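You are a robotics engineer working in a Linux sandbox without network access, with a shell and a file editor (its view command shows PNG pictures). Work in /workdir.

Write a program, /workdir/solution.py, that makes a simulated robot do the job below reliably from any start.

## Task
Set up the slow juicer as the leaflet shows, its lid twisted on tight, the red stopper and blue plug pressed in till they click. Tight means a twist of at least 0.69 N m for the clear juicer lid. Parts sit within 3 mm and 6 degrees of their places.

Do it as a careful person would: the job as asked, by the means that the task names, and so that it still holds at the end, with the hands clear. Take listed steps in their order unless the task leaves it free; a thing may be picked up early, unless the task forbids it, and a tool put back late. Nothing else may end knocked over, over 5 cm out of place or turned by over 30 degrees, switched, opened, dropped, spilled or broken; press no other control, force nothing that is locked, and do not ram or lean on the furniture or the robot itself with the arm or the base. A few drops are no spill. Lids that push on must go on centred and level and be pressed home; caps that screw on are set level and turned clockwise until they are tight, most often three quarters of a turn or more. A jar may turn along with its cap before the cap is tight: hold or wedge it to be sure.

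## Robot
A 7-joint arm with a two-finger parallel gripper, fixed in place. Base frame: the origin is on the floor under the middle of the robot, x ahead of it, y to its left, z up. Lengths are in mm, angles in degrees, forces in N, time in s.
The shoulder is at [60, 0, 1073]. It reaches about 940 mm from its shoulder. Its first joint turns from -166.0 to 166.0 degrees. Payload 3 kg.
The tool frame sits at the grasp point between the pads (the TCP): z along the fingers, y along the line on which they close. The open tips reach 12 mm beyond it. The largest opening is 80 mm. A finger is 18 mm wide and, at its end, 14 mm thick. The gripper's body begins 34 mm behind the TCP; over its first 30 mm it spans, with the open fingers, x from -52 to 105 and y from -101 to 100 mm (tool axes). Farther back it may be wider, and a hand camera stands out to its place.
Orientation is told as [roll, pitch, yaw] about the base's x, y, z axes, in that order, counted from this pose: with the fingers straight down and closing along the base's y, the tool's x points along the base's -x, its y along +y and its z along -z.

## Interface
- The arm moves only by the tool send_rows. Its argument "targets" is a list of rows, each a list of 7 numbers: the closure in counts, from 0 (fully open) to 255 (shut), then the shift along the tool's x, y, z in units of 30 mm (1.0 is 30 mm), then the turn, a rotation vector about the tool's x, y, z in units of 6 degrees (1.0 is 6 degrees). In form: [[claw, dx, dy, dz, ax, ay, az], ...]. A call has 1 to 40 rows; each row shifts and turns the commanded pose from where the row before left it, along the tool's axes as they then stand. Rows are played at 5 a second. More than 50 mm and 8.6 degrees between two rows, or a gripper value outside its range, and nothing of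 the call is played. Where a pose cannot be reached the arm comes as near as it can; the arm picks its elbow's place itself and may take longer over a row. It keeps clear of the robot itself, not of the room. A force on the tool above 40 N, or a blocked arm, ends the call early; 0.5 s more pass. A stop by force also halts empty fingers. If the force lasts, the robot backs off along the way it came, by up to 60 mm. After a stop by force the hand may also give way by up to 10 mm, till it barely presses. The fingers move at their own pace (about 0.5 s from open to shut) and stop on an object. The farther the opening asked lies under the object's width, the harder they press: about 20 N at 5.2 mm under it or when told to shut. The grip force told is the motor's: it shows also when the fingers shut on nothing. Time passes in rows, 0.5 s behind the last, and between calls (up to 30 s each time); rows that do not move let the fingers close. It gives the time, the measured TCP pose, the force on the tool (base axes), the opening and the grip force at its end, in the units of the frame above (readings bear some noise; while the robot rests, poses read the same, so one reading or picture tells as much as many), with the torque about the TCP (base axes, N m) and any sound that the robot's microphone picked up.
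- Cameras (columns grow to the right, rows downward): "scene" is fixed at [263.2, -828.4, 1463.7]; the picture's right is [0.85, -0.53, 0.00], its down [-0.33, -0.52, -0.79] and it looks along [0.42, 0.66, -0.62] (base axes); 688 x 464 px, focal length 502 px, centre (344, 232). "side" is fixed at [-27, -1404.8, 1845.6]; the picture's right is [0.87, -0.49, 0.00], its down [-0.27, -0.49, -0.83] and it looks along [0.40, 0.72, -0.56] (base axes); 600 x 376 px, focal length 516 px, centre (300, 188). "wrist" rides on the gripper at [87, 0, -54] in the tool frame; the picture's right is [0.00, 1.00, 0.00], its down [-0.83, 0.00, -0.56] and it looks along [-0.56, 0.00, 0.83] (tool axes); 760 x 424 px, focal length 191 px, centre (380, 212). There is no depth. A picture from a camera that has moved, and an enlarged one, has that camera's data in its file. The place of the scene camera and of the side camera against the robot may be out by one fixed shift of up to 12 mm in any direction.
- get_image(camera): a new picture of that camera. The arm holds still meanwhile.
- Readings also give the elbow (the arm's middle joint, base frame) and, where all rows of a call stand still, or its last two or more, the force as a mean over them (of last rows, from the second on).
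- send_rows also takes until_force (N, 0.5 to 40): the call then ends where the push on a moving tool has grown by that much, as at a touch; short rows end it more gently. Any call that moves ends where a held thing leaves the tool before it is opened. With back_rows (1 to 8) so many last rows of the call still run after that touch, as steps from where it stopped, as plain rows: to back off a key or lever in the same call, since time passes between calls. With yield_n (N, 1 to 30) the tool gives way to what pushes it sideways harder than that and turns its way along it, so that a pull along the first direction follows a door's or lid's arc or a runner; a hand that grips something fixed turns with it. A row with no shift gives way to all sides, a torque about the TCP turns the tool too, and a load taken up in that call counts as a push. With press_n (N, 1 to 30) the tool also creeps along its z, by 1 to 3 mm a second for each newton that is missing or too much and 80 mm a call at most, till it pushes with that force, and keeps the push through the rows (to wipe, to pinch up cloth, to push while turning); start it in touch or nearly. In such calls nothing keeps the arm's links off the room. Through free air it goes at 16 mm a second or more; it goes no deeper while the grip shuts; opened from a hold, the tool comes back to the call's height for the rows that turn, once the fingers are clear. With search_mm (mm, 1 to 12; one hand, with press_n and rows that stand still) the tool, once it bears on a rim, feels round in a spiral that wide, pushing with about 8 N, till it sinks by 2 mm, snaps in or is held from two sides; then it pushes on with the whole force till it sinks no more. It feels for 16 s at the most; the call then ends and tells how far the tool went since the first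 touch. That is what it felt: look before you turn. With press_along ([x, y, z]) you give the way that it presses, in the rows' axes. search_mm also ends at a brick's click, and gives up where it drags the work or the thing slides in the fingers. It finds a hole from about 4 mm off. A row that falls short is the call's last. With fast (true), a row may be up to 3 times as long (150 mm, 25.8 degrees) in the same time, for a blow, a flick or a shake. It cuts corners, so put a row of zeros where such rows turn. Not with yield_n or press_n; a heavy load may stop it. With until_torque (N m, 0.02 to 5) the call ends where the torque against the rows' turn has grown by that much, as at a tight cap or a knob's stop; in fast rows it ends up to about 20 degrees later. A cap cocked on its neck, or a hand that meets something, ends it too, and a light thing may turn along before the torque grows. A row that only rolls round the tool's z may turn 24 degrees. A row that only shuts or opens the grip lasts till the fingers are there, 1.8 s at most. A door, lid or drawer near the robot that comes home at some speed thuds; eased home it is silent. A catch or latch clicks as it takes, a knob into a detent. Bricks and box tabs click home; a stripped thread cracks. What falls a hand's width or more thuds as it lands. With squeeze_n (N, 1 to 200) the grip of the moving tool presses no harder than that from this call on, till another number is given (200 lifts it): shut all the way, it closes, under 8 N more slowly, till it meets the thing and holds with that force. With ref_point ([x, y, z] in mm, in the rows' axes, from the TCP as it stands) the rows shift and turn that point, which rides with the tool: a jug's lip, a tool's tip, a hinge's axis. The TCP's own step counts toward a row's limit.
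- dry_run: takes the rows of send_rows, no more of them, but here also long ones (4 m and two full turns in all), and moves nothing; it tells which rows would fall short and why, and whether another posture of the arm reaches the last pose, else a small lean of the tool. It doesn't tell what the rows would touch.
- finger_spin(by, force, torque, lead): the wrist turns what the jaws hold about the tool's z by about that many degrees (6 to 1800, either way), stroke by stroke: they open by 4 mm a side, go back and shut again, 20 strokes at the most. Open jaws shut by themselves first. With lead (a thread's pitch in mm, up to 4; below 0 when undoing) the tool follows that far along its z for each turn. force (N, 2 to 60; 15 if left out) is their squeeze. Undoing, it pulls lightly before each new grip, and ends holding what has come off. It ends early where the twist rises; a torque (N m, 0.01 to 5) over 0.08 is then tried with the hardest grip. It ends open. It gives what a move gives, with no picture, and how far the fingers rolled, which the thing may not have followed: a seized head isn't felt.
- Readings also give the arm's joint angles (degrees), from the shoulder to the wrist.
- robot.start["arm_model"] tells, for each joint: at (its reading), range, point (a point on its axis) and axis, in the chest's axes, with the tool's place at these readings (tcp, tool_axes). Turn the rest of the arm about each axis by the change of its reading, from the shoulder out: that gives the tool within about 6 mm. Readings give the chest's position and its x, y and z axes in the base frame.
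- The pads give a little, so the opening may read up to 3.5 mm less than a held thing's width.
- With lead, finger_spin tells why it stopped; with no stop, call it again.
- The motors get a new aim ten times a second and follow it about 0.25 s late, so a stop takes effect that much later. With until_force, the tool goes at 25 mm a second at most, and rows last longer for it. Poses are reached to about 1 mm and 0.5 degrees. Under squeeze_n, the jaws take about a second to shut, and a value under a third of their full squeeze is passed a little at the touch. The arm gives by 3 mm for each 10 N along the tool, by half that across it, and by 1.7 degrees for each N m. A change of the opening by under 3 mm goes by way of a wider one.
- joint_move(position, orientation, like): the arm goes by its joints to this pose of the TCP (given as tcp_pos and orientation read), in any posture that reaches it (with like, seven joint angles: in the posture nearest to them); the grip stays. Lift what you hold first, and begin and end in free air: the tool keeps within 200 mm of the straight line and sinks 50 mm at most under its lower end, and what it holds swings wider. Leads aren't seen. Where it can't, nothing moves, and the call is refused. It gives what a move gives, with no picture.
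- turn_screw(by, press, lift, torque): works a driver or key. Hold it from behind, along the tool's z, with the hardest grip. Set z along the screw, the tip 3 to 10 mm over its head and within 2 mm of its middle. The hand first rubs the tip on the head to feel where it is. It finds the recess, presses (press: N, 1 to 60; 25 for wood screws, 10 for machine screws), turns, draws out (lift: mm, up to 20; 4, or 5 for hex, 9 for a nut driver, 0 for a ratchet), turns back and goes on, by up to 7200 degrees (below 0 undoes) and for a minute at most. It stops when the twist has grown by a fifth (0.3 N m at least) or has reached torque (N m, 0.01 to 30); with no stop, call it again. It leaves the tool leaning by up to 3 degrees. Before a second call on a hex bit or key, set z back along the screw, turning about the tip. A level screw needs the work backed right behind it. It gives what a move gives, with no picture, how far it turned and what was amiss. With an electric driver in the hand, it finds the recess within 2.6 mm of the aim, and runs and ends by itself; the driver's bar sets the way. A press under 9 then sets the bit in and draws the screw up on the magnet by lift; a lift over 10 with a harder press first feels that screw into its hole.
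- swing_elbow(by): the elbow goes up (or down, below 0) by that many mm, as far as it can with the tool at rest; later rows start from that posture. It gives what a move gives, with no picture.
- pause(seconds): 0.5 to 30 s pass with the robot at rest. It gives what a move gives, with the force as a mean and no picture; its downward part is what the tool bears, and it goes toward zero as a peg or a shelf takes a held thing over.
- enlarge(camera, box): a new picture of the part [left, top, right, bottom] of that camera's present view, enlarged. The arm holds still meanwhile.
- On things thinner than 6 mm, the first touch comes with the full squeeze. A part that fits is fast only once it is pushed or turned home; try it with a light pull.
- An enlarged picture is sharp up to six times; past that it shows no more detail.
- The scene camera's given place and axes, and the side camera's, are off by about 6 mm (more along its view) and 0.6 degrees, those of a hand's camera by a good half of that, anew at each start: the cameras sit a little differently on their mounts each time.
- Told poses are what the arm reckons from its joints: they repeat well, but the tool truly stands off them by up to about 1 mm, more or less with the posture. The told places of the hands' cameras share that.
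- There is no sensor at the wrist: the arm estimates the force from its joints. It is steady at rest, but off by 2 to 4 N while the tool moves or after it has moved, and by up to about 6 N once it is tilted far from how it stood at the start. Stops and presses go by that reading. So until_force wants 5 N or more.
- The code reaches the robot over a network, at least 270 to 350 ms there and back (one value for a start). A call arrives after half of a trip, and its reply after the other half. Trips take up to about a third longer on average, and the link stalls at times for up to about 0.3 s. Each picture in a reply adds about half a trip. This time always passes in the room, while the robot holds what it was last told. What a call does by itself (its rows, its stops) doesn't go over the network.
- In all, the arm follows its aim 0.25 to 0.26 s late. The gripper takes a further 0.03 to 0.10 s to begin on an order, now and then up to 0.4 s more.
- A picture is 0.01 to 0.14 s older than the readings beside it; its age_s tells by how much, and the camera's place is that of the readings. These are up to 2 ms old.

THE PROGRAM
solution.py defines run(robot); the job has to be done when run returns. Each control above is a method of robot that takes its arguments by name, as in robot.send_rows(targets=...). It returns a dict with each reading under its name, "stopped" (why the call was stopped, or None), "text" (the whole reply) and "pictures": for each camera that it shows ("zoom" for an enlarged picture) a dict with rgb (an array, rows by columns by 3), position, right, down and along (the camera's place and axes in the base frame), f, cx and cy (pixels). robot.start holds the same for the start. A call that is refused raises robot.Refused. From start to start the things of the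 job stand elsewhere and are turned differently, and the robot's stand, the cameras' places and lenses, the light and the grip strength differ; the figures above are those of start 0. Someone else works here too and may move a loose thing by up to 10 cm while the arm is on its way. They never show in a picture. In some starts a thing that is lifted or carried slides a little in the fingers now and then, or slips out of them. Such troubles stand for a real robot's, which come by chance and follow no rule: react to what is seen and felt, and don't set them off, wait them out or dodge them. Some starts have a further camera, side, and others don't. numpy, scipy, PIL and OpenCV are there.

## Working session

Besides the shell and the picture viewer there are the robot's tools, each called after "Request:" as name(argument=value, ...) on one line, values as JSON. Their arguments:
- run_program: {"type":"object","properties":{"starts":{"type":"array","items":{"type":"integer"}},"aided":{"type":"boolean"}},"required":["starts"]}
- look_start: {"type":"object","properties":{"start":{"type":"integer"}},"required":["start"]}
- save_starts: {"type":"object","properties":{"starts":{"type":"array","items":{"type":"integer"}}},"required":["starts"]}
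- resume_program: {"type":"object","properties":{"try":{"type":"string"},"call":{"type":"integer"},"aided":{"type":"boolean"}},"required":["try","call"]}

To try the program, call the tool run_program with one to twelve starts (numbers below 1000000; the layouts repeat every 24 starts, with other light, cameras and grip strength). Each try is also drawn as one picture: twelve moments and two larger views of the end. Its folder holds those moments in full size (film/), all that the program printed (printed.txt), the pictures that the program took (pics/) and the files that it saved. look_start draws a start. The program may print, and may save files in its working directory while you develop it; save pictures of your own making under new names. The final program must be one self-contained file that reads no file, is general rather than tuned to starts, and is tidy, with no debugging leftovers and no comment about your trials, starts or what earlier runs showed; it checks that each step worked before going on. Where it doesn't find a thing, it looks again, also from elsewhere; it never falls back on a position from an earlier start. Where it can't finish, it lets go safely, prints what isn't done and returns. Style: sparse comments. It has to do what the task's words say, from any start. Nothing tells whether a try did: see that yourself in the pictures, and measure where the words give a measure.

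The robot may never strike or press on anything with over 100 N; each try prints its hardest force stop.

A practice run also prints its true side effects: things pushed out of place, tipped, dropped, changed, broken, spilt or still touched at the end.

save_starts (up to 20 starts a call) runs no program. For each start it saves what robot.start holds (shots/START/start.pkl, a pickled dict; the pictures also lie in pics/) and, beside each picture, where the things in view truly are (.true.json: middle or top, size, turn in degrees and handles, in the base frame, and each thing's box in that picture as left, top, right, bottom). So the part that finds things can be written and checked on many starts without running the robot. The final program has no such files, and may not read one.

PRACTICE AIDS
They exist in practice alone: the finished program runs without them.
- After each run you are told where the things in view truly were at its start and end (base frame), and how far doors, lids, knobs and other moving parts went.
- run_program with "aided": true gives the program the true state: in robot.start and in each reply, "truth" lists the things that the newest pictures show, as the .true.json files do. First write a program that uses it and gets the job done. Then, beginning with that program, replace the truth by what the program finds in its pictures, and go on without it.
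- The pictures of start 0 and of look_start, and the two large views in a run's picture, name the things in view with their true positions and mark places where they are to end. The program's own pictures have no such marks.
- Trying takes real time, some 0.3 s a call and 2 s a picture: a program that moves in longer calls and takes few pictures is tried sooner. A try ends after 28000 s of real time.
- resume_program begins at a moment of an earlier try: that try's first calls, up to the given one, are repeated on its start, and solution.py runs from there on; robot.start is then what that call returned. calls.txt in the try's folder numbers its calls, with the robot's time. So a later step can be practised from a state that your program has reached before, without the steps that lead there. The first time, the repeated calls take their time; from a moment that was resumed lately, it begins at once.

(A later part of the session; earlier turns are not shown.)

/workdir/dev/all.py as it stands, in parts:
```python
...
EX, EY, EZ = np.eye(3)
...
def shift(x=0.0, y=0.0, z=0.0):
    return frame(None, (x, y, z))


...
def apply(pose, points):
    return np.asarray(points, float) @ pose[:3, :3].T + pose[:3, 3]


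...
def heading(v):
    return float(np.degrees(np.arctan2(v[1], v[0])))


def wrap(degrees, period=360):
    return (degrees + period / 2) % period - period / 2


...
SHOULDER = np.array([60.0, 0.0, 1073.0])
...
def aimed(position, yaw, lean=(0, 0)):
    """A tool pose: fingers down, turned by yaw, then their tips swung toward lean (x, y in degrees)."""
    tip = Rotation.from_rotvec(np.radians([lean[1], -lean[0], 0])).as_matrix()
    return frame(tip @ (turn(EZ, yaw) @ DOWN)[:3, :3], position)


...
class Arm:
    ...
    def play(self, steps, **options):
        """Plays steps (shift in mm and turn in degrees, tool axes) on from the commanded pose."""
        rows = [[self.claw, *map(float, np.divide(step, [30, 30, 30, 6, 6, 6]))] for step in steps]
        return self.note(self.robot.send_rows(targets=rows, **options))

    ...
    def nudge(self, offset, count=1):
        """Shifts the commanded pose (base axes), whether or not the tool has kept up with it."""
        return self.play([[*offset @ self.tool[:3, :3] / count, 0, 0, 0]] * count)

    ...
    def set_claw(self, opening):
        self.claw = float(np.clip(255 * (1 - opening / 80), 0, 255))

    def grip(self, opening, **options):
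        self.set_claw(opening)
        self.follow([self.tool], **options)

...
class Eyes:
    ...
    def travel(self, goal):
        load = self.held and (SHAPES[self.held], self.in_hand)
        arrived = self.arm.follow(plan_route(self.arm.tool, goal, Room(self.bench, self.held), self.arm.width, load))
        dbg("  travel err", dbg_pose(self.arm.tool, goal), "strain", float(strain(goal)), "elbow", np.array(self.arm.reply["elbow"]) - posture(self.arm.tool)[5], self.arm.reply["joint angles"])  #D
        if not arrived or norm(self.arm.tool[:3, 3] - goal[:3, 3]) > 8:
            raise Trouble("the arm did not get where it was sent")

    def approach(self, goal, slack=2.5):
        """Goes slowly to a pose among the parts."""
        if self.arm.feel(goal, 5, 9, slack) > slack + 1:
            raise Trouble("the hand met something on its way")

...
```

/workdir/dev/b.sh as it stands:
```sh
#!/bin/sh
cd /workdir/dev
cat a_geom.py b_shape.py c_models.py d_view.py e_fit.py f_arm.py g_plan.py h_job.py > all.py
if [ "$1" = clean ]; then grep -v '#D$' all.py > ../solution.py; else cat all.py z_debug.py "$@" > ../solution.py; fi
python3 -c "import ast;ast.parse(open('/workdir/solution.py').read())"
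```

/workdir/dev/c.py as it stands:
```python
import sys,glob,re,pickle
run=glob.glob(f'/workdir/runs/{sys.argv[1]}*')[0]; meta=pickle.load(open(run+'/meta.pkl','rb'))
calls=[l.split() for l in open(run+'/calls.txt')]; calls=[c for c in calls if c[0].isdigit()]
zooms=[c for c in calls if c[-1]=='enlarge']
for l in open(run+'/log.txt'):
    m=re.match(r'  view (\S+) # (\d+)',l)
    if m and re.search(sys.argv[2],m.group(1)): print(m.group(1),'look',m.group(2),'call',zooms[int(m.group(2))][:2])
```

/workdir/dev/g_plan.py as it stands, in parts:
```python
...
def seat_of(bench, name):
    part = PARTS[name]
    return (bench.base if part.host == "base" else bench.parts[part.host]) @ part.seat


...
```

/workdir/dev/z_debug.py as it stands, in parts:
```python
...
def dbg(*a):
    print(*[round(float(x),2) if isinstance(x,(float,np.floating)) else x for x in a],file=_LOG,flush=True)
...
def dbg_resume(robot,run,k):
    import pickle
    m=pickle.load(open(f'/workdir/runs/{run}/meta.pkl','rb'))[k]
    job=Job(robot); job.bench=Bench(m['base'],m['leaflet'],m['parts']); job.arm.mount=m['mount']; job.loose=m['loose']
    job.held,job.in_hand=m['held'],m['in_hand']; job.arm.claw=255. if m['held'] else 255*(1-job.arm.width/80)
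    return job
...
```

View /workdir/pics/a.png

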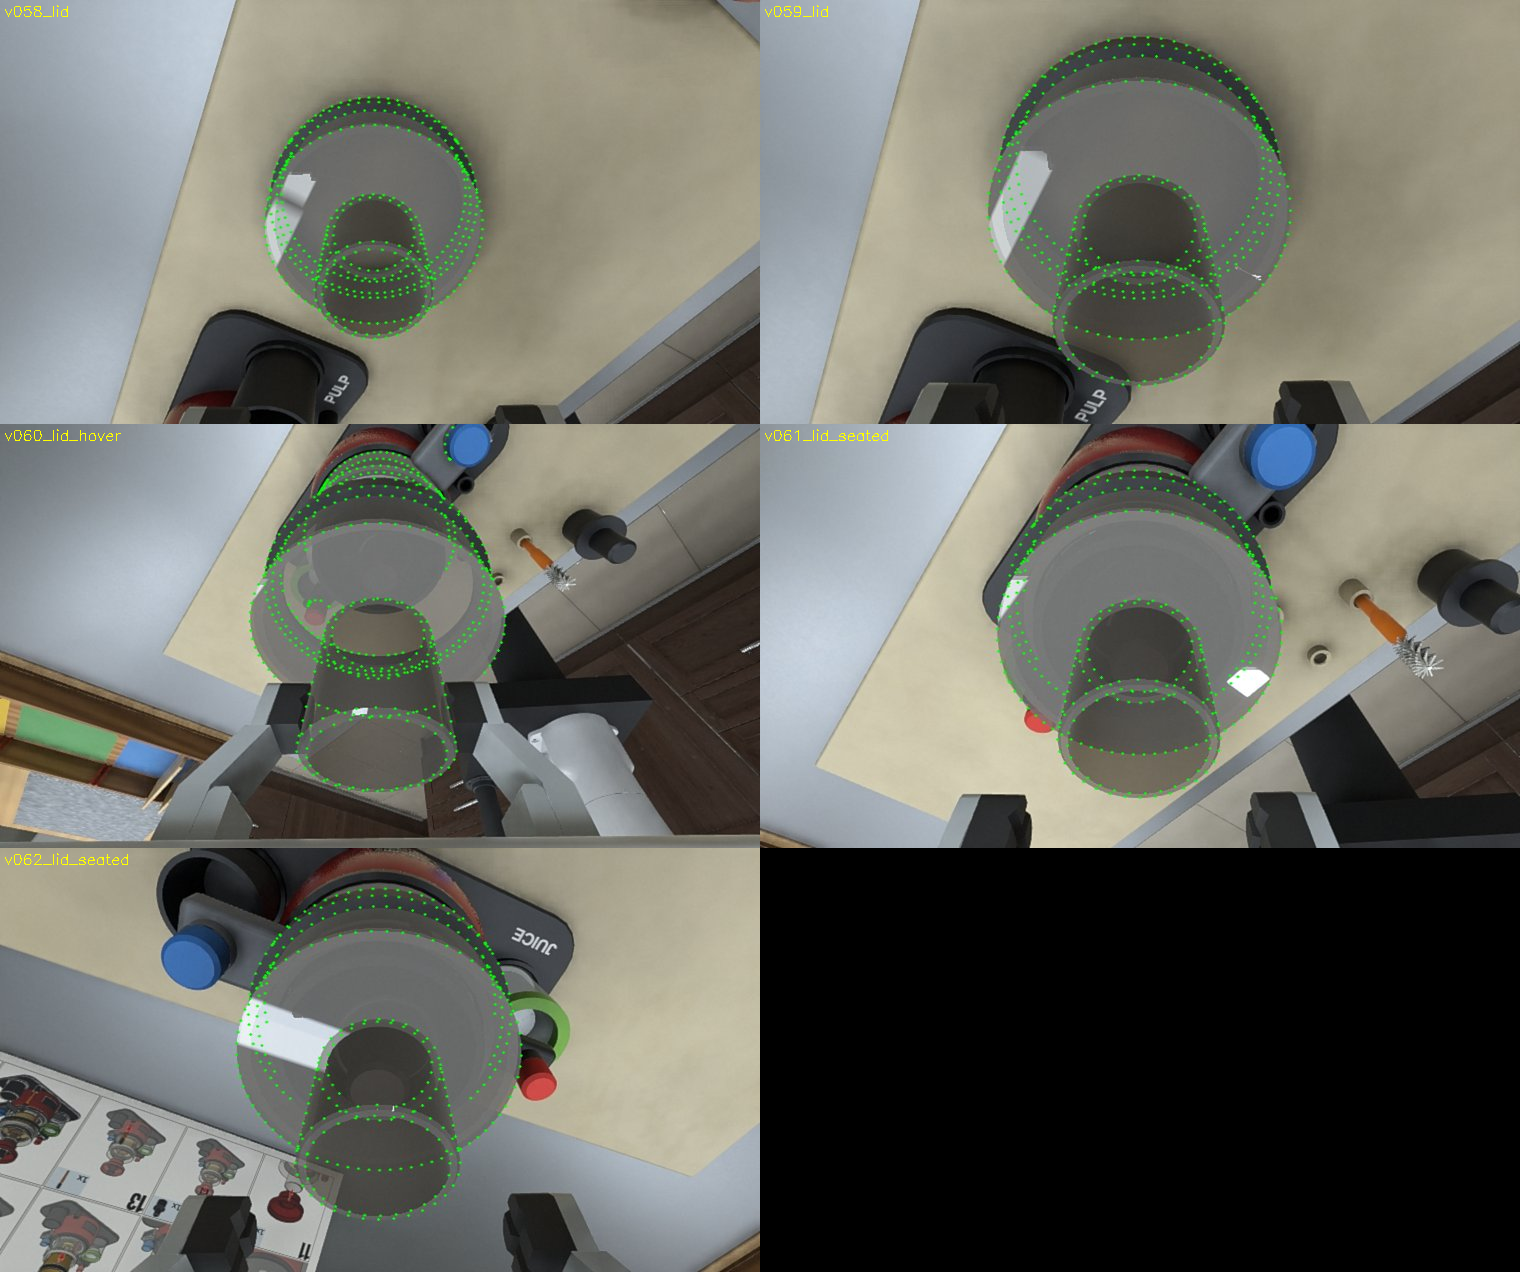

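```bash
cd /workdir/dev && cat > x1.py <<'E'
def lid_truth(robot):
    r=robot.get_image(camera='scene'); T=r['truth']
    T=T['things'] if isinstance(T,dict) and 'things' in T else T
    if isinstance(T,dict): T=[t for v in T.values() for t in (v['things'] if isinstance(v,dict) else v)]
    l=[t for t in T if 'lid' in t['name']][0]; d=[t for t in T if 'drum' in t['name']]
    return l,d and d[0]
def run(robot):
    job=dbg_resume(robot,'023_start8',90); arm=job.arm; bench=job.bench
    lid=seat_of(bench,'lid'); bench.parts['lid']=lid
    grasp = aimed(apply(lid, 78 * EZ), heading(lid[:3, 3] - SHOULDER) + 165)
    arm.set_claw(66); job.travel(grasp @ shift(z=-45)); job.approach(grasp); arm.grip(0); arm.nudge(-1.5*EZ)
    dbg(lid_truth(robot)); b=arm.tool
    for k,a in enumerate([30,30,10]+[3]*30):
        n=int(np.ceil(a/5)); arm.play([(0,0,0.02*a/n,0,0,a/n)]*n)
        l,d=lid_truth(robot)
        dbg('STEP',round(wrap(heading(b[:3,0])-heading(arm.tool[:3,0])-150)+150,1),'T',arm.reply['torque'][2],'F',arm.force,'w',arm.width,'lid',l['yaw'],l['centre'],'drum',d and d['yaw'])
E
./b.sh x1.py
```

```text
(no output)
```

Request:
resume_program(try="023_start8", call=308, aided=true)

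```text
start 8: the program ran to its end; ended at 751 s after 71 calls; force stops 0; side effects: juicer lid is still touched; picture: runs/026_start8/film.png
truly, at the start (base frame, mm): clear juice beaker middle [369.0, 310.0, 791.0], turned -172.0 degrees; black pulp beaker middle [590.0, 50.0, 787.0], turned -92.0 degrees; green froth sieve middle [699.0, 5.0, 776.0], turned 66.0 degrees; clear juicing drum middle [486.0, 618.0, 790.0], turned 19.0 degrees; yellow shaft seal middle [436.0, 392.0, 768.0], turned 8.0 degrees; white wiper frame middle [233.0, 479.0, 794.0], turned 125.0 degrees; gold strainer basket middle [350.0, 432.0, 800.0], turned -45.0 degrees; brown auger middle [475.0, 192.0, 805.0], turned 90.0 degrees; red hopper middle [891.0, 17.0, 777.0], turned -61.0 degrees; black pusher middle [557.0, 140.0, 801.0], turned -124.0 degrees; orange cleaning brush middle [550.0, 211.0, 818.0], turned -45.0 degrees; clear juicer lid middle [794.0, 199.0, 810.0], turned 50.0 degrees; red spout stopper middle [531.0, 248.0, 774.0], turned 50.0 degrees; blue pulp plug middle [527.0, 322.0, 774.0], turned 41.0 degrees; juicer motor base middle [614.0, 373.0, 820.0], turned -45.0 degrees; beige prep board middle [571.0, 331.0, 767.0], turned -45.0 degrees
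truly, at the end (base frame, mm): clear juice beaker middle [543.0, 446.0, 799.0], turned -132.0 degrees; black pulp beaker middle [685.0, 301.0, 799.0], turned -145.0 degrees; green froth sieve middle [544.0, 445.0, 824.0], turned 105.0 degrees; clear juicing drum middle [613.0, 375.0, 870.0], turned -48.0 degrees; yellow shaft seal middle [613.0, 374.0, 854.0], turned -33.0 degrees; white wiper frame middle [613.0, 374.0, 880.0], turned 131.0 degrees; gold strainer basket middle [613.0, 374.0, 886.0], turned 171.0 degrees; brown auger middle [614.0, 373.0, 903.0], turned 8.0 degrees; red hopper middle [891.0, 17.0, 777.0], turned -61.0 degrees; black pusher middle [557.0, 140.0, 801.0], turned -124.0 degrees; orange cleaning brush middle [550.0, 211.0, 818.0], turned -45.0 degrees; clear juicer lid middle [613.0, 374.0, 936.0], turned -33.0 degrees; red spout stopper middle [555.0, 439.0, 888.0], turned 77.0 degrees; blue pulp plug middle [670.0, 310.0, 889.0], turned 41.0 degrees; juicer motor base middle [614.0, 373.0, 820.0], turned -45.0 degrees; beige prep board middle [571.0, 331.0, 767.0], turned -45.0 degrees
```

```bash
cd /workdir && grep -v "^    \." runs/026*/log.txt | cut -c1-600; tail -3 runs/026*/printed.txt
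```

```text
  travel err d=[ 0.5  0.  -0.1] tilt=0.4 yaw=-0.3 strain 0.0 elbow [ 14.2 -20.5  -1.2] [20.5, 24.2, 15.8, 94.9, -7.4, 61.5, -160.8]
({'name': 'clear juicer lid', 'centre': [614.0, 374.0, 938.0], 'size': [119.0, 119.0, 96.0], 'yaw': 60.0, 'tilt': 0, 'foot_top_z': [890.0, 986.0]}, {'name': 'clear juicing drum', 'centre': [613.0, 374.0, 870.0], 'size': [206.0, 110.0, 56.0], 'yaw': -45.0, 'tilt': 0, 'foot_top_z': [842.0, 898.0]})
STEP 29.8 T 0.11 F [-0.6 -1.   2.8] w 46.7 lid 30.0 [614.0, 374.0, 937.0] drum -45.0
STEP 59.5 T 0.1 F [-0.6  1.5  3.8] w 46.7 lid 0.0 [614.0, 373.0, 937.0] drum -46.0
STEP 69.3 T 0.31 F [0.4 2.8 3.9] w 46.7 lid -9.0 [613.0, 373.0, 936.0] drum -47.0
STEP 72.2 T 0.48 F [-0.5  2.8  4. ] w 46.7 lid -12.0 [613.0, 374.0, 936.0] drum -47.0
STEP 75.3 T 0.45 F [-0.5  2.7  3.8] w 46.7 lid -14.0 [613.0, 374.0, 936.0] drum -48.0
STEP 78.2 T 0.4 F [0.1 3.7 3.9] w 46.4 lid -15.0 [613.0, 374.0, 936.0] drum -48.0
STEP 81.0 T 0.54 F [1.4 5.8 4.1] w 46.4 lid -18.0 [613.0, 374.0, 936.0] drum -48.0
STEP 83.8 T 0.65 F [-0.1  4.1  4. ] w 46.4 lid -20.0 [613.0, 374.0, 936.0] drum -48.0
STEP 86.5 T 0.72 F [1.7 4.6 3.1] w 46.4 lid -23.0 [613.0, 374.0, 936.0] drum -48.0
STEP 89.4 T 0.77 F [1.6 5.4 2.5] w 46.4 lid -26.0 [613.0, 374.0, 936.0] drum -48.0
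STEP 92.3 T 0.84 F [2.9 5.4 2.5] w 46.4 lid -28.0 [613.0, 374.0, 936.0] drum -48.0
STEP 95.3 T 0.85 F [0.4 2.5 2.8] w 46.7 lid -29.0 [613.0, 374.0, 936.0] drum -48.0
STEP 98.3 T 0.85 F [-0.5  3.5  2.2] w 46.7 lid -32.0 [613.0, 374.0, 936.0] drum -48.0
STEP 101.2 T 0.72 F [2.6 2.  2. ] w 47.1 lid -33.0 [613.0, 374.0, 936.0] drum -48.0
STEP 104.5 T 0.7 F [1.5 0.  3.5] w 47.5 lid -33.0 [613.0, 374.0, 936.0] drum -48.0
STEP 107.6 T 0.67 F [1.  1.8 3.7] w 47.9 lid -33.0 [613.0, 374.0, 936.0] drum -48.0
STEP 110.7 T 0.63 F [1.3 1.5 3.9] w 47.9 lid -33.0 [613.0, 374.0, 936.0] drum -48.0
STEP 114.1 T 0.51 F [0.1 0.1 3.8] w 47.9 lid -33.0 [613.0, 374.0, 936.0] drum -48.0
STEP 117.0 T 0.55 F [-2.  -0.8  5. ] w 47.9 lid -33.0 [613.0, 374.0, 936.0] drum -48.0
STEP 120.1 T 0.41 F [1.9 0.9 6.3] w 47.5 lid -33.0 [613.0, 374.0, 936.0] drum -48.0
STEP 123.2 T 0.3 F [-0.6  0.1  5.8] w 46.7 lid -33.0 [613.0, 374.0, 936.0] drum -48.0
STEP 126.3 T 0.35 F [-1.4 -1.2  5.9] w 46.4 lid -33.0 [613.0, 374.0, 936.0] drum -48.0
STEP 128.6 T 0.8 F [-0.5 -0.7  5.3] w 46.4 lid -33.0 [613.0, 374.0, 936.0] drum -48.0
STEP 131.3 T 0.76 F [-0.4 -1.4  5.4] w 47.1 lid -33.0 [613.0, 374.0, 936.0] drum -48.0
STEP 134.5 T 0.72 F [-0.3 -0.4  4.1] w 47.5 lid -33.0 [613.0, 374.0, 936.0] drum -48.0
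STEP 137.5 T 0.63 F [0.2 0.5 5.1] w 47.9 lid -33.0 [613.0, 374.0, 936.0] drum -48.0
STEP 140.8 T 0.67 F [-1.3  0.4  3.9] w 47.9 lid -33.0 [613.0, 374.0, 936.0] drum -48.0
STEP 144.0 T 0.73 F [1.1 0.5 3.9] w 47.9 lid -33.0 [613.0, 374.0, 936.0] drum -48.0
STEP 147.0 T 0.67 F [-2.7 -0.3  5.3] w 47.9 lid -33.0 [613.0, 374.0, 936.0] drum -48.0
STEP 150.0 T 0.56 F [-1.2  0.7  5.5] w 47.5 lid -33.0 [613.0, 374.0, 936.0] drum -48.0
STEP 153.3 T 0.46 F [0.6 1.1 4.2] w 47.1 lid -33.0 [613.0, 374.0, 936.0] drum -48.0
STEP 156.5 T 0.34 F [-0.2  0.6  5.1] w 46.4 lid -33.0 [613.0, 374.0, 936.0] drum -48.0
STEP 158.5 T 0.85 F [-0.5  0.7  4.6] w 46.4 lid -33.0 [613.0, 374.0, 936.0] drum -48.0
```

```bash
cd /workdir/dev && python3 c.py 023_start12 lid_seated | head -1 | tee /tmp/o; L=$(awk '{print $3}' /tmp/o); sed -i "s/'023_start8',90/'023_start12',$L/; s/\[30,30,10\]+\[3\]\*30/[30,30,10,10]+[4]*14/; s/d and d\['yaw'\])/d and d['yaw'],arm.heard)/" x1.py; ./b.sh x1.py
```

```text
v057_lid_seated look 79 call ['285', '644.6']
```

```bash
cd /workdir && ls && ls dev && wc -l dev/[a-h]_*.py dev/z_debug.py && cat dev/b.sh && cat dev/x1.py && ls runs | tail -20
```

```text
dev
pics
runs
shots
solution.py
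start0
survey.py
t1.py
a_geom.py
all.py
b.sh
b_shape.py
c.py
c_models.py
cal0.pkl
calib0.py
d_view.py
e1.py
e2.py
e3.py
e_fit.py
ed.py
f_arm.old
f_arm.py
g_plan.bak
g_plan.old
g_plan.py
h_job.old
h_job.py
h_job.v2
l.sh
leaf.pkl
lib0.py
look.txt
m.py
mk.sh
mont.py
o1.txt
o2.txt
rl.py
s.py
t10.py
t11.py
t12.py
t13.py
t14.py
t15.py
t16.py
t17.py
t18.py
t19.py
t2.py
t20.py
t21.py
t22.py
t23.py
t24.py
t25.py
t26.py
t27.py
t28.py
t29.py
t3.py
t30.py
t31.py
t32.py
t33.py
t4.py
t5.py
t6.py
t7.py
t8.py
t9.py
x1.py
x2.py
x3.py
z_debug.py
   85 dev/a_geom.py
  221 dev/b_shape.py
   70 dev/c_models.py
  131 dev/d_view.py
  307 dev/e_fit.py
  145 dev/f_arm.py
  321 dev/g_plan.py
  546 dev/h_job.py
   37 dev/z_debug.py
 1863 total
#!/bin/sh
cd /workdir/dev
cat a_geom.py b_shape.py c_models.py d_view.py e_fit.py f_arm.py g_plan.py h_job.py > all.py
if [ "$1" = clean ]; then grep -v '#D$' all.py > ../solution.py; else cat all.py z_debug.py "$@" > ../solution.py; fi
python3 -c "import ast;ast.parse(open('/workdir/solution.py').read())"
def lid_truth(robot):
    r=robot.get_image(camera='scene'); T=r['truth']
    T=T['things'] if isinstance(T,dict) and 'things' in T else T
    if isinstance(T,dict): T=[t for v in T.values() for t in (v['things'] if isinstance(v,dict) else v)]
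    l=[t for t in T if 'lid' in t['name']][0]; d=[t for t in T if 'drum' in t['name']]
    return l,d and d[0]
def run(robot):
    job=dbg_resume(robot,'023_start12',79); arm=job.arm; bench=job.bench
    lid=seat_of(bench,'lid'); bench.parts['lid']=lid
    grasp = aimed(apply(lid, 78 * EZ), heading(lid[:3, 3] - SHOULDER) + 165)
    arm.set_claw(66); job.travel(grasp @ shift(z=-45)); job.approach(grasp); arm.grip(0); arm.nudge(-1.5*EZ)
    dbg(lid_truth(robot)); b=arm.tool
    for k,a in enumerate([30,30,10,10]+[4]*14):
        n=int(np.ceil(a/5)); arm.play([(0,0,0.02*a/n,0,0,a/n)]*n)
        l,d=lid_truth(robot)
        dbg('STEP',round(wrap(heading(b[:3,0])-heading(arm.tool[:3,0])-150)+150,1),'T',arm.reply['torque'][2],'F',arm.force,'w',arm.width,'lid',l['yaw'],l['centre'],'drum',d and d['yaw'],arm.heard)
022_start10
022_start11
022_start5
022_start6
022_start8
022_start9
023_start10
023_start12
023_start13
023_start14
023_start15
023_start8
024_start10
025_start14
025_start16
025_start17
025_start18
025_start19
025_start4
026_start8
```

Request:
resume_program(try="023_start12", call=285, aided=true)

```text
start 12: the program ran to its end; ended at 683 s after 41 calls; force stops 0; side effects: juicer lid is still touched; picture: runs/027_start12/film.png
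truly, at the start (base frame, mm): clear juice beaker middle [337.0, 460.0, 791.0], turned -32.0 degrees; black pulp beaker middle [648.0, 213.0, 791.0], turned -33.0 degrees; green froth sieve middle [582.0, 159.0, 776.0], turned 58.0 degrees; clear juicing drum middle [438.0, 792.0, 788.0], turned 174.0 degrees; yellow shaft seal middle [366.0, 356.0, 764.0], turned -174.0 degrees; white wiper frame middle [222.0, 703.0, 794.0], turned -60.0 degrees; gold strainer basket middle [305.0, 572.0, 800.0], turned -128.0 degrees; brown auger middle [496.0, 260.0, 805.0], turned -152.0 degrees; red hopper middle [911.0, 161.0, 771.0], turned -168.0 degrees; black pusher middle [758.0, -13.0, 789.0], turned -65.0 degrees; orange cleaning brush middle [515.0, 317.0, 818.0], turned -45.0 degrees; clear juicer lid middle [761.0, 339.0, 810.0], turned -45.0 degrees; red spout stopper middle [754.0, 222.0, 774.0], turned -25.0 degrees; blue pulp plug middle [486.0, 416.0, 774.0], turned 112.0 degrees
truly, at the end (base frame, mm): clear juice beaker middle [507.0, 551.0, 799.0], turned 141.0 degrees; black pulp beaker middle [650.0, 407.0, 799.0], turned -90.0 degrees; green froth sieve middle [507.0, 551.0, 824.0], turned -123.0 degrees; clear juicing drum middle [577.0, 481.0, 870.0], turned -48.0 degrees; yellow shaft seal middle [579.0, 479.0, 854.0], turned -20.0 degrees; white wiper frame middle [578.0, 479.0, 880.0], turned -46.0 degrees; gold strainer basket middle [578.0, 478.0, 886.0], turned -42.0 degrees; brown auger middle [579.0, 479.0, 903.0], turned -46.0 degrees; red hopper middle [911.0, 161.0, 771.0], turned -168.0 degrees; black pusher middle [758.0, -13.0, 789.0], turned -65.0 degrees; orange cleaning brush middle [515.0, 317.0, 818.0], turned -45.0 degrees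; clear juicer lid middle [578.0, 480.0, 936.0], turned -168.0 degrees; red spout stopper middle [519.0, 546.0, 888.0], turned 31.0 degrees; blue pulp plug middle [635.0, 416.0, 888.0], turned 168.0 degrees; juicer motor base middle [578.0, 479.0, 820.0], turned -45.0 degrees; beige prep board middle [536.0, 437.0, 767.0], turned -45.0 degrees
```

```bash
cd /workdir/dev && cat a_geom.py b_shape.py c_models.py
```

```text
"""Sets up the slow juicer: finds each part with the hand camera, fits it, and checks its seat."""
import contextlib
import functools

import cv2
import numpy as np
from scipy.spatial import ConvexHull
from scipy.spatial.transform import Rotation

EX, EY, EZ = np.eye(3)
TABLE, BOARD = 750.0, 762.0


# ---------------------------------------------------------------- geometry

def norm(v):
    return np.linalg.norm(v, axis=-1)


def unit(v):
    v = np.asarray(v, float)
    return v / np.maximum(norm(v), 1e-9)[..., None]


def frame(rot=None, pos=(0, 0, 0)):
    pose = np.eye(4)
    if rot is not None:
        pose[:3, :3] = rot
    pose[:3, 3] = pos
    return pose


def shift(x=0.0, y=0.0, z=0.0):
    return frame(None, (x, y, z))


def turn(axis, degrees):
    return frame(Rotation.from_rotvec(unit(axis) * np.radians(degrees)).as_matrix())


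def inv(pose):
    return np.linalg.inv(pose)


def apply(pose, points):
    return np.asarray(points, float) @ pose[:3, :3].T + pose[:3, 3]


def moved(pose, offset):
    return shift(*offset) @ pose


def twisted(pose, twist, pivot):
    """The pose after a shift twist[:3] and a turn twist[3:] (radians) about a point."""
    rot = Rotation.from_rotvec(twist[3:]).as_matrix()
    return frame(rot, pivot + twist[:3] - rot @ pivot) @ pose


def swing(a, b):
    """The shortest turn that takes direction a to direction b."""
    axis = np.cross(a, b)
    return turn(axis if norm(axis) > 1e-9 else EX, angle(a, b))


def angle(a, b):
    return float(np.degrees(np.arccos(np.clip(unit(a) @ unit(b), -1, 1))))


def turn_between(a, b):
    return float(np.degrees(Rotation.from_matrix(a[:3, :3].T @ b[:3, :3]).magnitude()))


def heading(v):
    return float(np.degrees(np.arctan2(v[1], v[0])))


def wrap(degrees, period=360):
    return (degrees + period / 2) % period - period / 2


def ring(radius, count, z=0.0):
    a = (np.arange(count) + 0.5) * 2 * np.pi / count
    return np.c_[radius * np.cos(a), radius * np.sin(a), np.full(count, z)]


# ---------------------------------------------------------------- solids

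# hue, saturation, and brightness relative to the bright part of the picture
COLOURS = {
    "red": ((-20, 13), (0.42, 2), (-1, 9)),
    "orange": ((14, 35), (0.64, 2), (0.3, 9)),
    "brown": ((8, 34), (0.27, 0.8), (-1, 0.8)),
    "gold": ((28, 54), (0.55, 2), (-1, 1.1)),
    "yellow": ((36, 62), (0.5, 2), (0.3, 9)),
    "green": ((68, 130), (0.35, 2), (-1, 9)),
    "blue": ((195, 235), (0.38, 2), (-1, 9)),
    "black": (None, (-1, 0.42), (-1, 0.58)),
    "grey": (None, (-1, 0.2), (0.25, 9)),
    "white": (None, (-1, 0.22), (0.5, 9)),
    "clear": (None, (-1, 0.23), (0.46, 9)),
    "smoke": (None, (-1, 0.4), (0.22, 9)),
}


class Lathe:
    """A body of revolution; the outline (r, z) is closed and runs outward along the bottom first.

    Blunt corners show no edge, and a body without a colour only takes up room.
    """

    def __init__(self, colour, outline, at=(0, 0), blunt=()):
        self.colour, self.at = colour, np.array([*at, 0.0])
        self.solid = colour not in ("clear", "smoke")
        self.a = np.array(outline, float)
        self.b = np.roll(self.a, -1, 0)
        self.along = unit(self.b - self.a)
        self.length = norm(self.b - self.a)
        self.out = np.c_[self.along[:, 1], -self.along[:, 0]]
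        self.faces = np.flatnonzero(self.a[:, 0] + self.b[:, 0] > 0)
        self.corners = [i for i in range(len(self.a)) if self.a[i, 0] > 0 and i not in blunt]

    def creases(self, step):
        """Points, tangents and outward normals of the circular edges."""
        for i in self.corners:
            r, z = self.a[i]
            radial = ring(1, int(np.clip(2 * np.pi * r / step, 10, 90)))
            nr, nz = unit(self.out[i] + self.out[i - 1])
            yield self.at + r * radial + z * EZ, np.cross(EZ, radial), nr * radial + nz * EZ

    def outlines(self, eye, step):
        eye = eye - self.at
        for i in self.faces:
            (nr, nz), (r, z) = self.out[i], self.a[i]
            count = int(self.length[i] / step + 0.4)
            cos = (nr * r - nz * (eye[2] - z)) / (nr * norm(eye[:2]) + 1e-9)
            if nr < 0.1 or abs(cos) > 0.98 or not count or not self.colour:
                continue
            rz = self.a[i] + np.outer((np.arange(count) + 0.5) / count, self.b[i] - self.a[i])
            for side in (-1, 1):
                phi = np.arctan2(eye[1], eye[0]) + side * np.arccos(cos)
                basis = np.array([[np.cos(phi), np.sin(phi), 0], EZ])
                both = np.tile([self.along[i] @ basis, self.out[i] @ basis], (count, 1, 1))
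                yield self.at + rz @ basis, both[:, 0], both[:, 1]

    def skin(self, step):
        for i in self.faces:
            count = max(1, int(self.length[i] / step + 0.5))
            for s in (np.arange(count) + 0.5) / count:
                r, z = self.a[i] + s * (self.b[i] - self.a[i])
                radial = ring(1, max(3, int(2 * np.pi * r / step)))
                yield self.at + r * radial + z * EZ, self.out[i, 0] * radial + self.out[i, 1] * EZ

    def hides(self, points, eye):
        p, d, f = points - self.at, eye - points, self.faces
        nr, nz = self.out[f].T
        k = (self.out[f] * self.a[f]).sum(1) - p[:, 2:] * nz
        m = d[:, 2:] * nz
        qa = nr ** 2 * (d[:, :2] ** 2).sum(1)[:, None] - m ** 2
        qb = nr ** 2 * (p[:, :2] * d[:, :2]).sum(1)[:, None] + k * m
        qc = nr ** 2 * (p[:, :2] ** 2).sum(1)[:, None] - k ** 2
        root = np.sqrt(np.maximum(qb ** 2 - qa * qc, 0))
        hit = np.zeros(len(p), bool)
        for sign in (-1, 1):
            t = (sign * root - qb) / np.where(np.abs(qa) < 1e-9, 1e-9, qa)
            dr = np.hypot(p[:, :1] + t * d[:, :1], p[:, 1:2] + t * d[:, 1:2]) - self.a[f, 0]
            dz = p[:, 2:] + t * d[:, 2:] - self.a[f, 1]
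            s = dr * self.along[f, 0] + dz * self.along[f, 1]
            on = (np.abs(dr * nr + dz * nz) < 0.02) & (s >= 0) & (s <= self.length[f])
            hit |= (on & (t > 0) & (t < 1)).any(1)
        return hit

    def distance(self, points):
        p = points - self.at
        r, z = np.hypot(p[:, :1], p[:, 1:2]), p[:, 2:]
        f = self.faces
        dr, dz = r - self.a[f, 0], z - self.a[f, 1]
        s = np.clip(dr * self.along[f, 0] + dz * self.along[f, 1], 0, self.length[f])
        gap = np.hypot(dr - s * self.along[f, 0], dz - s * self.along[f, 1]).min(1)
        spans = (z > self.a[f, 1]) != (z > self.b[f, 1])
        outside_of = (dr * self.along[f, 1] - dz * self.along[f, 0]) * self.along[f, 1] < 0
        return np.where((spans & outside_of).sum(1) % 2, -gap, gap)


class Block:
    """A box; only a box with sharp edges lends them to a fit."""

    def __init__(self, colour, low, high, pose=None, sharp=False):
        self.colour, self.sharp, self.solid = colour, sharp, True
        self.half = np.abs(np.subtract(high, low)) / 2
        self.pose = (np.eye(4) if pose is None else pose) @ shift(*np.add(low, high) / 2)
        self.back = inv(self.pose)

    def creases(self, step):
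        for axis in range(3 if self.sharp else 0):
            count = int(2 * self.half[axis] / step)
            for signs in ((1, 1), (1, -1), (-1, 1), (-1, -1)):
                out = np.tile(np.insert(signs, axis, 0), (count, 1))
                p = out * self.half
                p[:, axis] = ((np.arange(count) + 0.5) / max(count, 1) * 2 - 1) * self.half[axis]
                rot = self.pose[:3, :3]
                yield apply(self.pose, p), np.tile(rot[:, axis], (count, 1)), unit(out) @ rot.T

    def outlines(self, eye, step):
        return ()

    def skin(self, step):
        counts = np.maximum(1, 2 * self.half / step + 0.5).astype(int)
        for axis in range(3):
            for side in (-1, 1):
                ticks = [(np.arange(n) + 0.5) / n * 2 - 1 for n in counts]
                ticks[axis] = [side]
                p = np.stack(np.meshgrid(*ticks), -1).reshape(-1, 3) * self.half
                yield apply(self.pose, p), np.tile(side * self.pose[:3, axis], (len(p), 1))

    def hides(self, points, eye):
        p = apply(self.back, points)
        d = apply(self.back, eye) - p + 1e-9
        t0, t1 = (-self.half - p) / d, (self.half - p) / d
        return np.maximum(np.minimum(t0, t1).max(1), 0) < np.minimum(np.maximum(t0, t1).min(1), 1)

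    def distance(self, points):
        q = np.abs(apply(self.back, points)) - self.half
        return norm(np.maximum(q, 0)) + np.minimum(q.max(1), 0)


class Wire:
    """A thin edge along a path, such as a rib or the outline of a plate."""
    solid, colour = False, None

    def __init__(self, path):
        self.path = np.array(path, float)

    def creases(self, step):
        run = np.r_[0, np.cumsum(norm(np.diff(self.path, axis=0)))]
        s = np.arange(step / 2, run[-1], step)
        p, q = (np.stack([np.interp(s + ds, run, c) for c in self.path.T], 1) for ds in (0, 0.1))
        yield p, unit(q - p), np.tile(EZ, (len(p), 1))

    def outlines(self, eye, step):
        return ()

    def skin(self, step):
        return ()

    def distance(self, points):
        return np.full(len(points), np.inf)


class Shape:
    """A rigid thing made of solids, with its origin at the middle of its foot.

    The solids are round about the axis; marks are not, and repeat after period degrees.
    """

    def __init__(self, *solids, marks=(), period=0, lying=90, step=None):
        self.solids, self.period, self.lying = solids + tuple(marks), period, lying
        cloud = np.vstack([p for s in self.solids for p, *_ in (*s.skin(6), *s.creases(6))])
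        self.height, self.radius = cloud[:, 2].max(), norm(cloud[:, :2]).max()
        self.middle = self.height / 2 * EZ
        self.size = norm(cloud - self.middle).max()
        self.step = step or min(self.size / 9, 5)
        self.fixed = [c for s in self.solids for c in s.creases(self.step)]
        patches = [(p, n, s.colour) for s in self.solids for p, n in s.skin(1.4 * self.step)]
        self.cloud = np.vstack([c[0] for c in patches + self.fixed])
        self.hull = self.cloud[ConvexHull(self.cloud).vertices]
        patches = [p for p in patches if p[2] in COLOURS]
        if patches:
            order = np.random.default_rng(0).permutation(sum(len(p[0]) for p in patches))[:500]
            self.skin, self.normals = (np.vstack([p[i] for p in patches])[order] for i in (0, 1))
            self.colours = np.concatenate([[c] * len(p) for p, _, c in patches])[order]
            self.main_colour = max(sorted(set(self.colours)), key=list(self.colours).count)
        self.core = Shape(*solids, lying=lying) if marks else self
        self.marks = Marks(self, *marks) if marks else None

    def hides(self, points, eye):
        hidden = np.zeros(len(points), bool)
        for solid in self.solids:
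            if solid.solid:
                hidden |= solid.hides(points, eye)
        return hidden

    def edges(self, eye):
        """Points and tangents of the edges seen from a point."""
        parts = self.fixed + [c for s in self.solids for c in s.outlines(eye, self.step)]
        points, tangents, normals = (np.vstack([c[i] for c in parts]) for i in range(3))
        seen = ~self.hides(points + 0.25 * normals, eye)
        return points[seen], tangents[seen]

    def patches(self, eye, most):
        """Points of the surface seen from a point, and their colours."""
        index = np.flatnonzero((unit(eye - self.skin) * self.normals).sum(1) > 0.3)[:2 * most]
        index = index[~self.hides(self.skin[index] + 0.25 * self.normals[index], eye)][:most]
        return self.skin[index], self.colours[index]

    def distance(self, points):
        return np.min([s.distance(points) for s in self.solids], axis=0)


class Marks(Shape):
    """Only the marks of a shape, hidden by the whole of it."""

    def __init__(self, whole, *marks):
        super().__init__(*marks, step=3)
        self.hides = whole.hides


# ---------------------------------------------------------------- the parts

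def tube(colour, inner, outer, low, high, at=(0, 0)):
    return Lathe(colour, [(inner, low), (outer, low), (outer, high), (inner, high)], at)


def beaker(colour):
    return Shape(Lathe(colour, [(0, 0), (25.8, 0), (29, 58), (26, 58), (23, 4.2), (0, 4.2)]))


def plug(colour, stem, head):
    return Shape(Lathe(colour, [(0, 0), (stem - 1.4, 0), (stem, 1.4), (stem, 8), (head, 8), (head, 22),
                                (head - 2, 24), (0, 24)], blunt=(2, 3)))


def plate_outline(x, y, r, z):
    corners = [(x - r, y - r), (r - x, y - r), (r - x, r - y), (x - r, r - y)]
    path = [(cx + r * np.cos(a), cy + r * np.sin(a), z) for k, (cx, cy) in enumerate(corners)
            for a in np.radians(np.linspace(90 * k, 90 * k + 90, 7))]
    return Wire(path + path[:1])


def strut(colour, degrees):
    return Block(colour, (45, -4, 6), (49.5, 4, 54), turn(EZ, degrees), sharp=True)


SHAPES = {
    "juice beaker": beaker("clear"),
    "pulp beaker": beaker("black"),
    "sieve": Shape(tube("green", 21.9, 29.5, 18, 28),
                   Lathe("steel", [(0, 0), (17, 0), (24.3, 18), (22, 18), (15, 3), (0, 3)], blunt=(2, 3))),
    "drum": Shape(Lathe("smoke", [(10, 0.5), (55, 0.5), (55, 56), (52, 56), (51, 55), (51, 6), (10, 6)], blunt=(0, 3)),
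                  marks=(Block("black", (-102, -10, 18), (-54, 10, 34)), tube("black", 5.4, 9, 34, 42, (-88, 0)),
                         Block("grey", (54, -17, 16), (102, 17, 34)), tube("grey", 8.7, 12.5, 34, 42, (86, 0))),
                  period=360),
    "stopper": plug("red", 4.9, 9),
    "plug": plug("blue", 7.8, 12),
    "seal": Shape(Lathe("yellow", [(11, 0), (16, 0), (17, 0.9), (17, 11), (16, 12), (11, 12), (9.9, 11), (9.9, 0.9)],
                        blunt=(0, 1))),
    "wiper": Shape(tube("white", 44.5, 49.8, 0, 6),
                   Lathe("white", [(44.5, 54), (49.8, 54), (49.8, 64), (45.4, 64), (44.5, 63)], blunt=(3,)),
                   marks=(strut("white", 0), strut("red", 90), strut("white", 180), strut("red", 270)), period=180),
    "strainer": Shape(tube("black", 39.9, 43.7, 60, 76), tube("black", 17.8, 32.9, 0, 4.3),
                      Lathe("gold", [(30.2, 4.3), (32.8, 4.3), (42.9, 60), (40, 60)], blunt=(1, 2, 3))),
    "auger": Shape(Lathe("brown", [(0, 0), (23.4, 0), (27, 44), (12, 64), (12, 84), (10, 86), (0, 86)])),
    "lid": Shape(tube("black", 55.6, 59.4, 0, 14),
                 Lathe("smoke", [(51, 14), (55, 14), (55, 46.2), (24, 46.2), (24, 95.2), (23, 96), (21, 96), (21, 42.5),
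                                 (51, 42.5)], blunt=(0, 1, 5, 8))),
    "hopper": Shape(Lathe("red", [(24.5, 0), (28.2, 0), (28.2, 16.8), (45.9, 30), (45.9, 42), (41.9, 42), (41.9, 30),
                                  (26.5, 18), (22, 18), (21, 17), (21, 14), (24.5, 14)], blunt=(8,))),
    "pusher": Shape(Lathe("black", [(0, 0), (19.8, 0), (20, 38.5), (25, 38.5), (25, 43.2), (13, 43.2), (13, 75),
                                    (10, 78), (0, 78)]), lying=82),
    "brush": Shape(Lathe("orange", [(0, 0), (3.6, 0), (4.5, 1), (4.5, 44), (6, 50), (6, 76), (3, 82), (0, 82)],
                         blunt=(2, 3, 4, 5)),
                   Lathe(None, [(0, 85), (7.8, 85), (7.8, 113), (0, 113)], blunt=(1, 2)), step=2),
}
BASE = Shape(Lathe("black", [(0, 79), (61.2, 79), (61.2, 88.5), (57.8, 88.5), (55.8, 86.4), (55.8, 80), (0, 80)]),
             Lathe("red", [(0, 6), (66.2, 6), (66.2, 46), (62, 79), (0, 79)], blunt=(2, 3)),
             Lathe("black", [(0, 80), (9.5, 80), (9.5, 95), (8, 96.5), (0, 96.5)]),
             Lathe("steel", [(0, 96.5), (6.6, 96.5), (6.6, 113), (4.4, 116), (0, 116)], blunt=(1,)),
             Lathe("steel", [(0, 80), (3.8, 80), (3.8, 85.5), (0, 85.5)], (0, 32)),
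             tube("black", 27, 30, 6, 12, (-101, 0)), tube("black", 27, 30, 6, 12, (101, 0)),
             tube("black", 6.4, 8.5, 6, 34, (68, -54)),
             plate_outline(137.5, 67.5, 25, 6), period=360)
BRUSH_STAND = shift(70, -160, 0)
HOLDERS = Shape(tube("wood", 6.4, 8.8, 0, 22, (70, -160)), tube("wood", 8.5, 12, 0, 9, (12, -124)),
                tube("wood", 5.5, 9, 0, 9, (14, -187)))
LEAFLET = Shape(Block("white", (-210, 0, 0), (210, 2, 297), turn(EX, -30), sharp=True), period=360, step=10)
```

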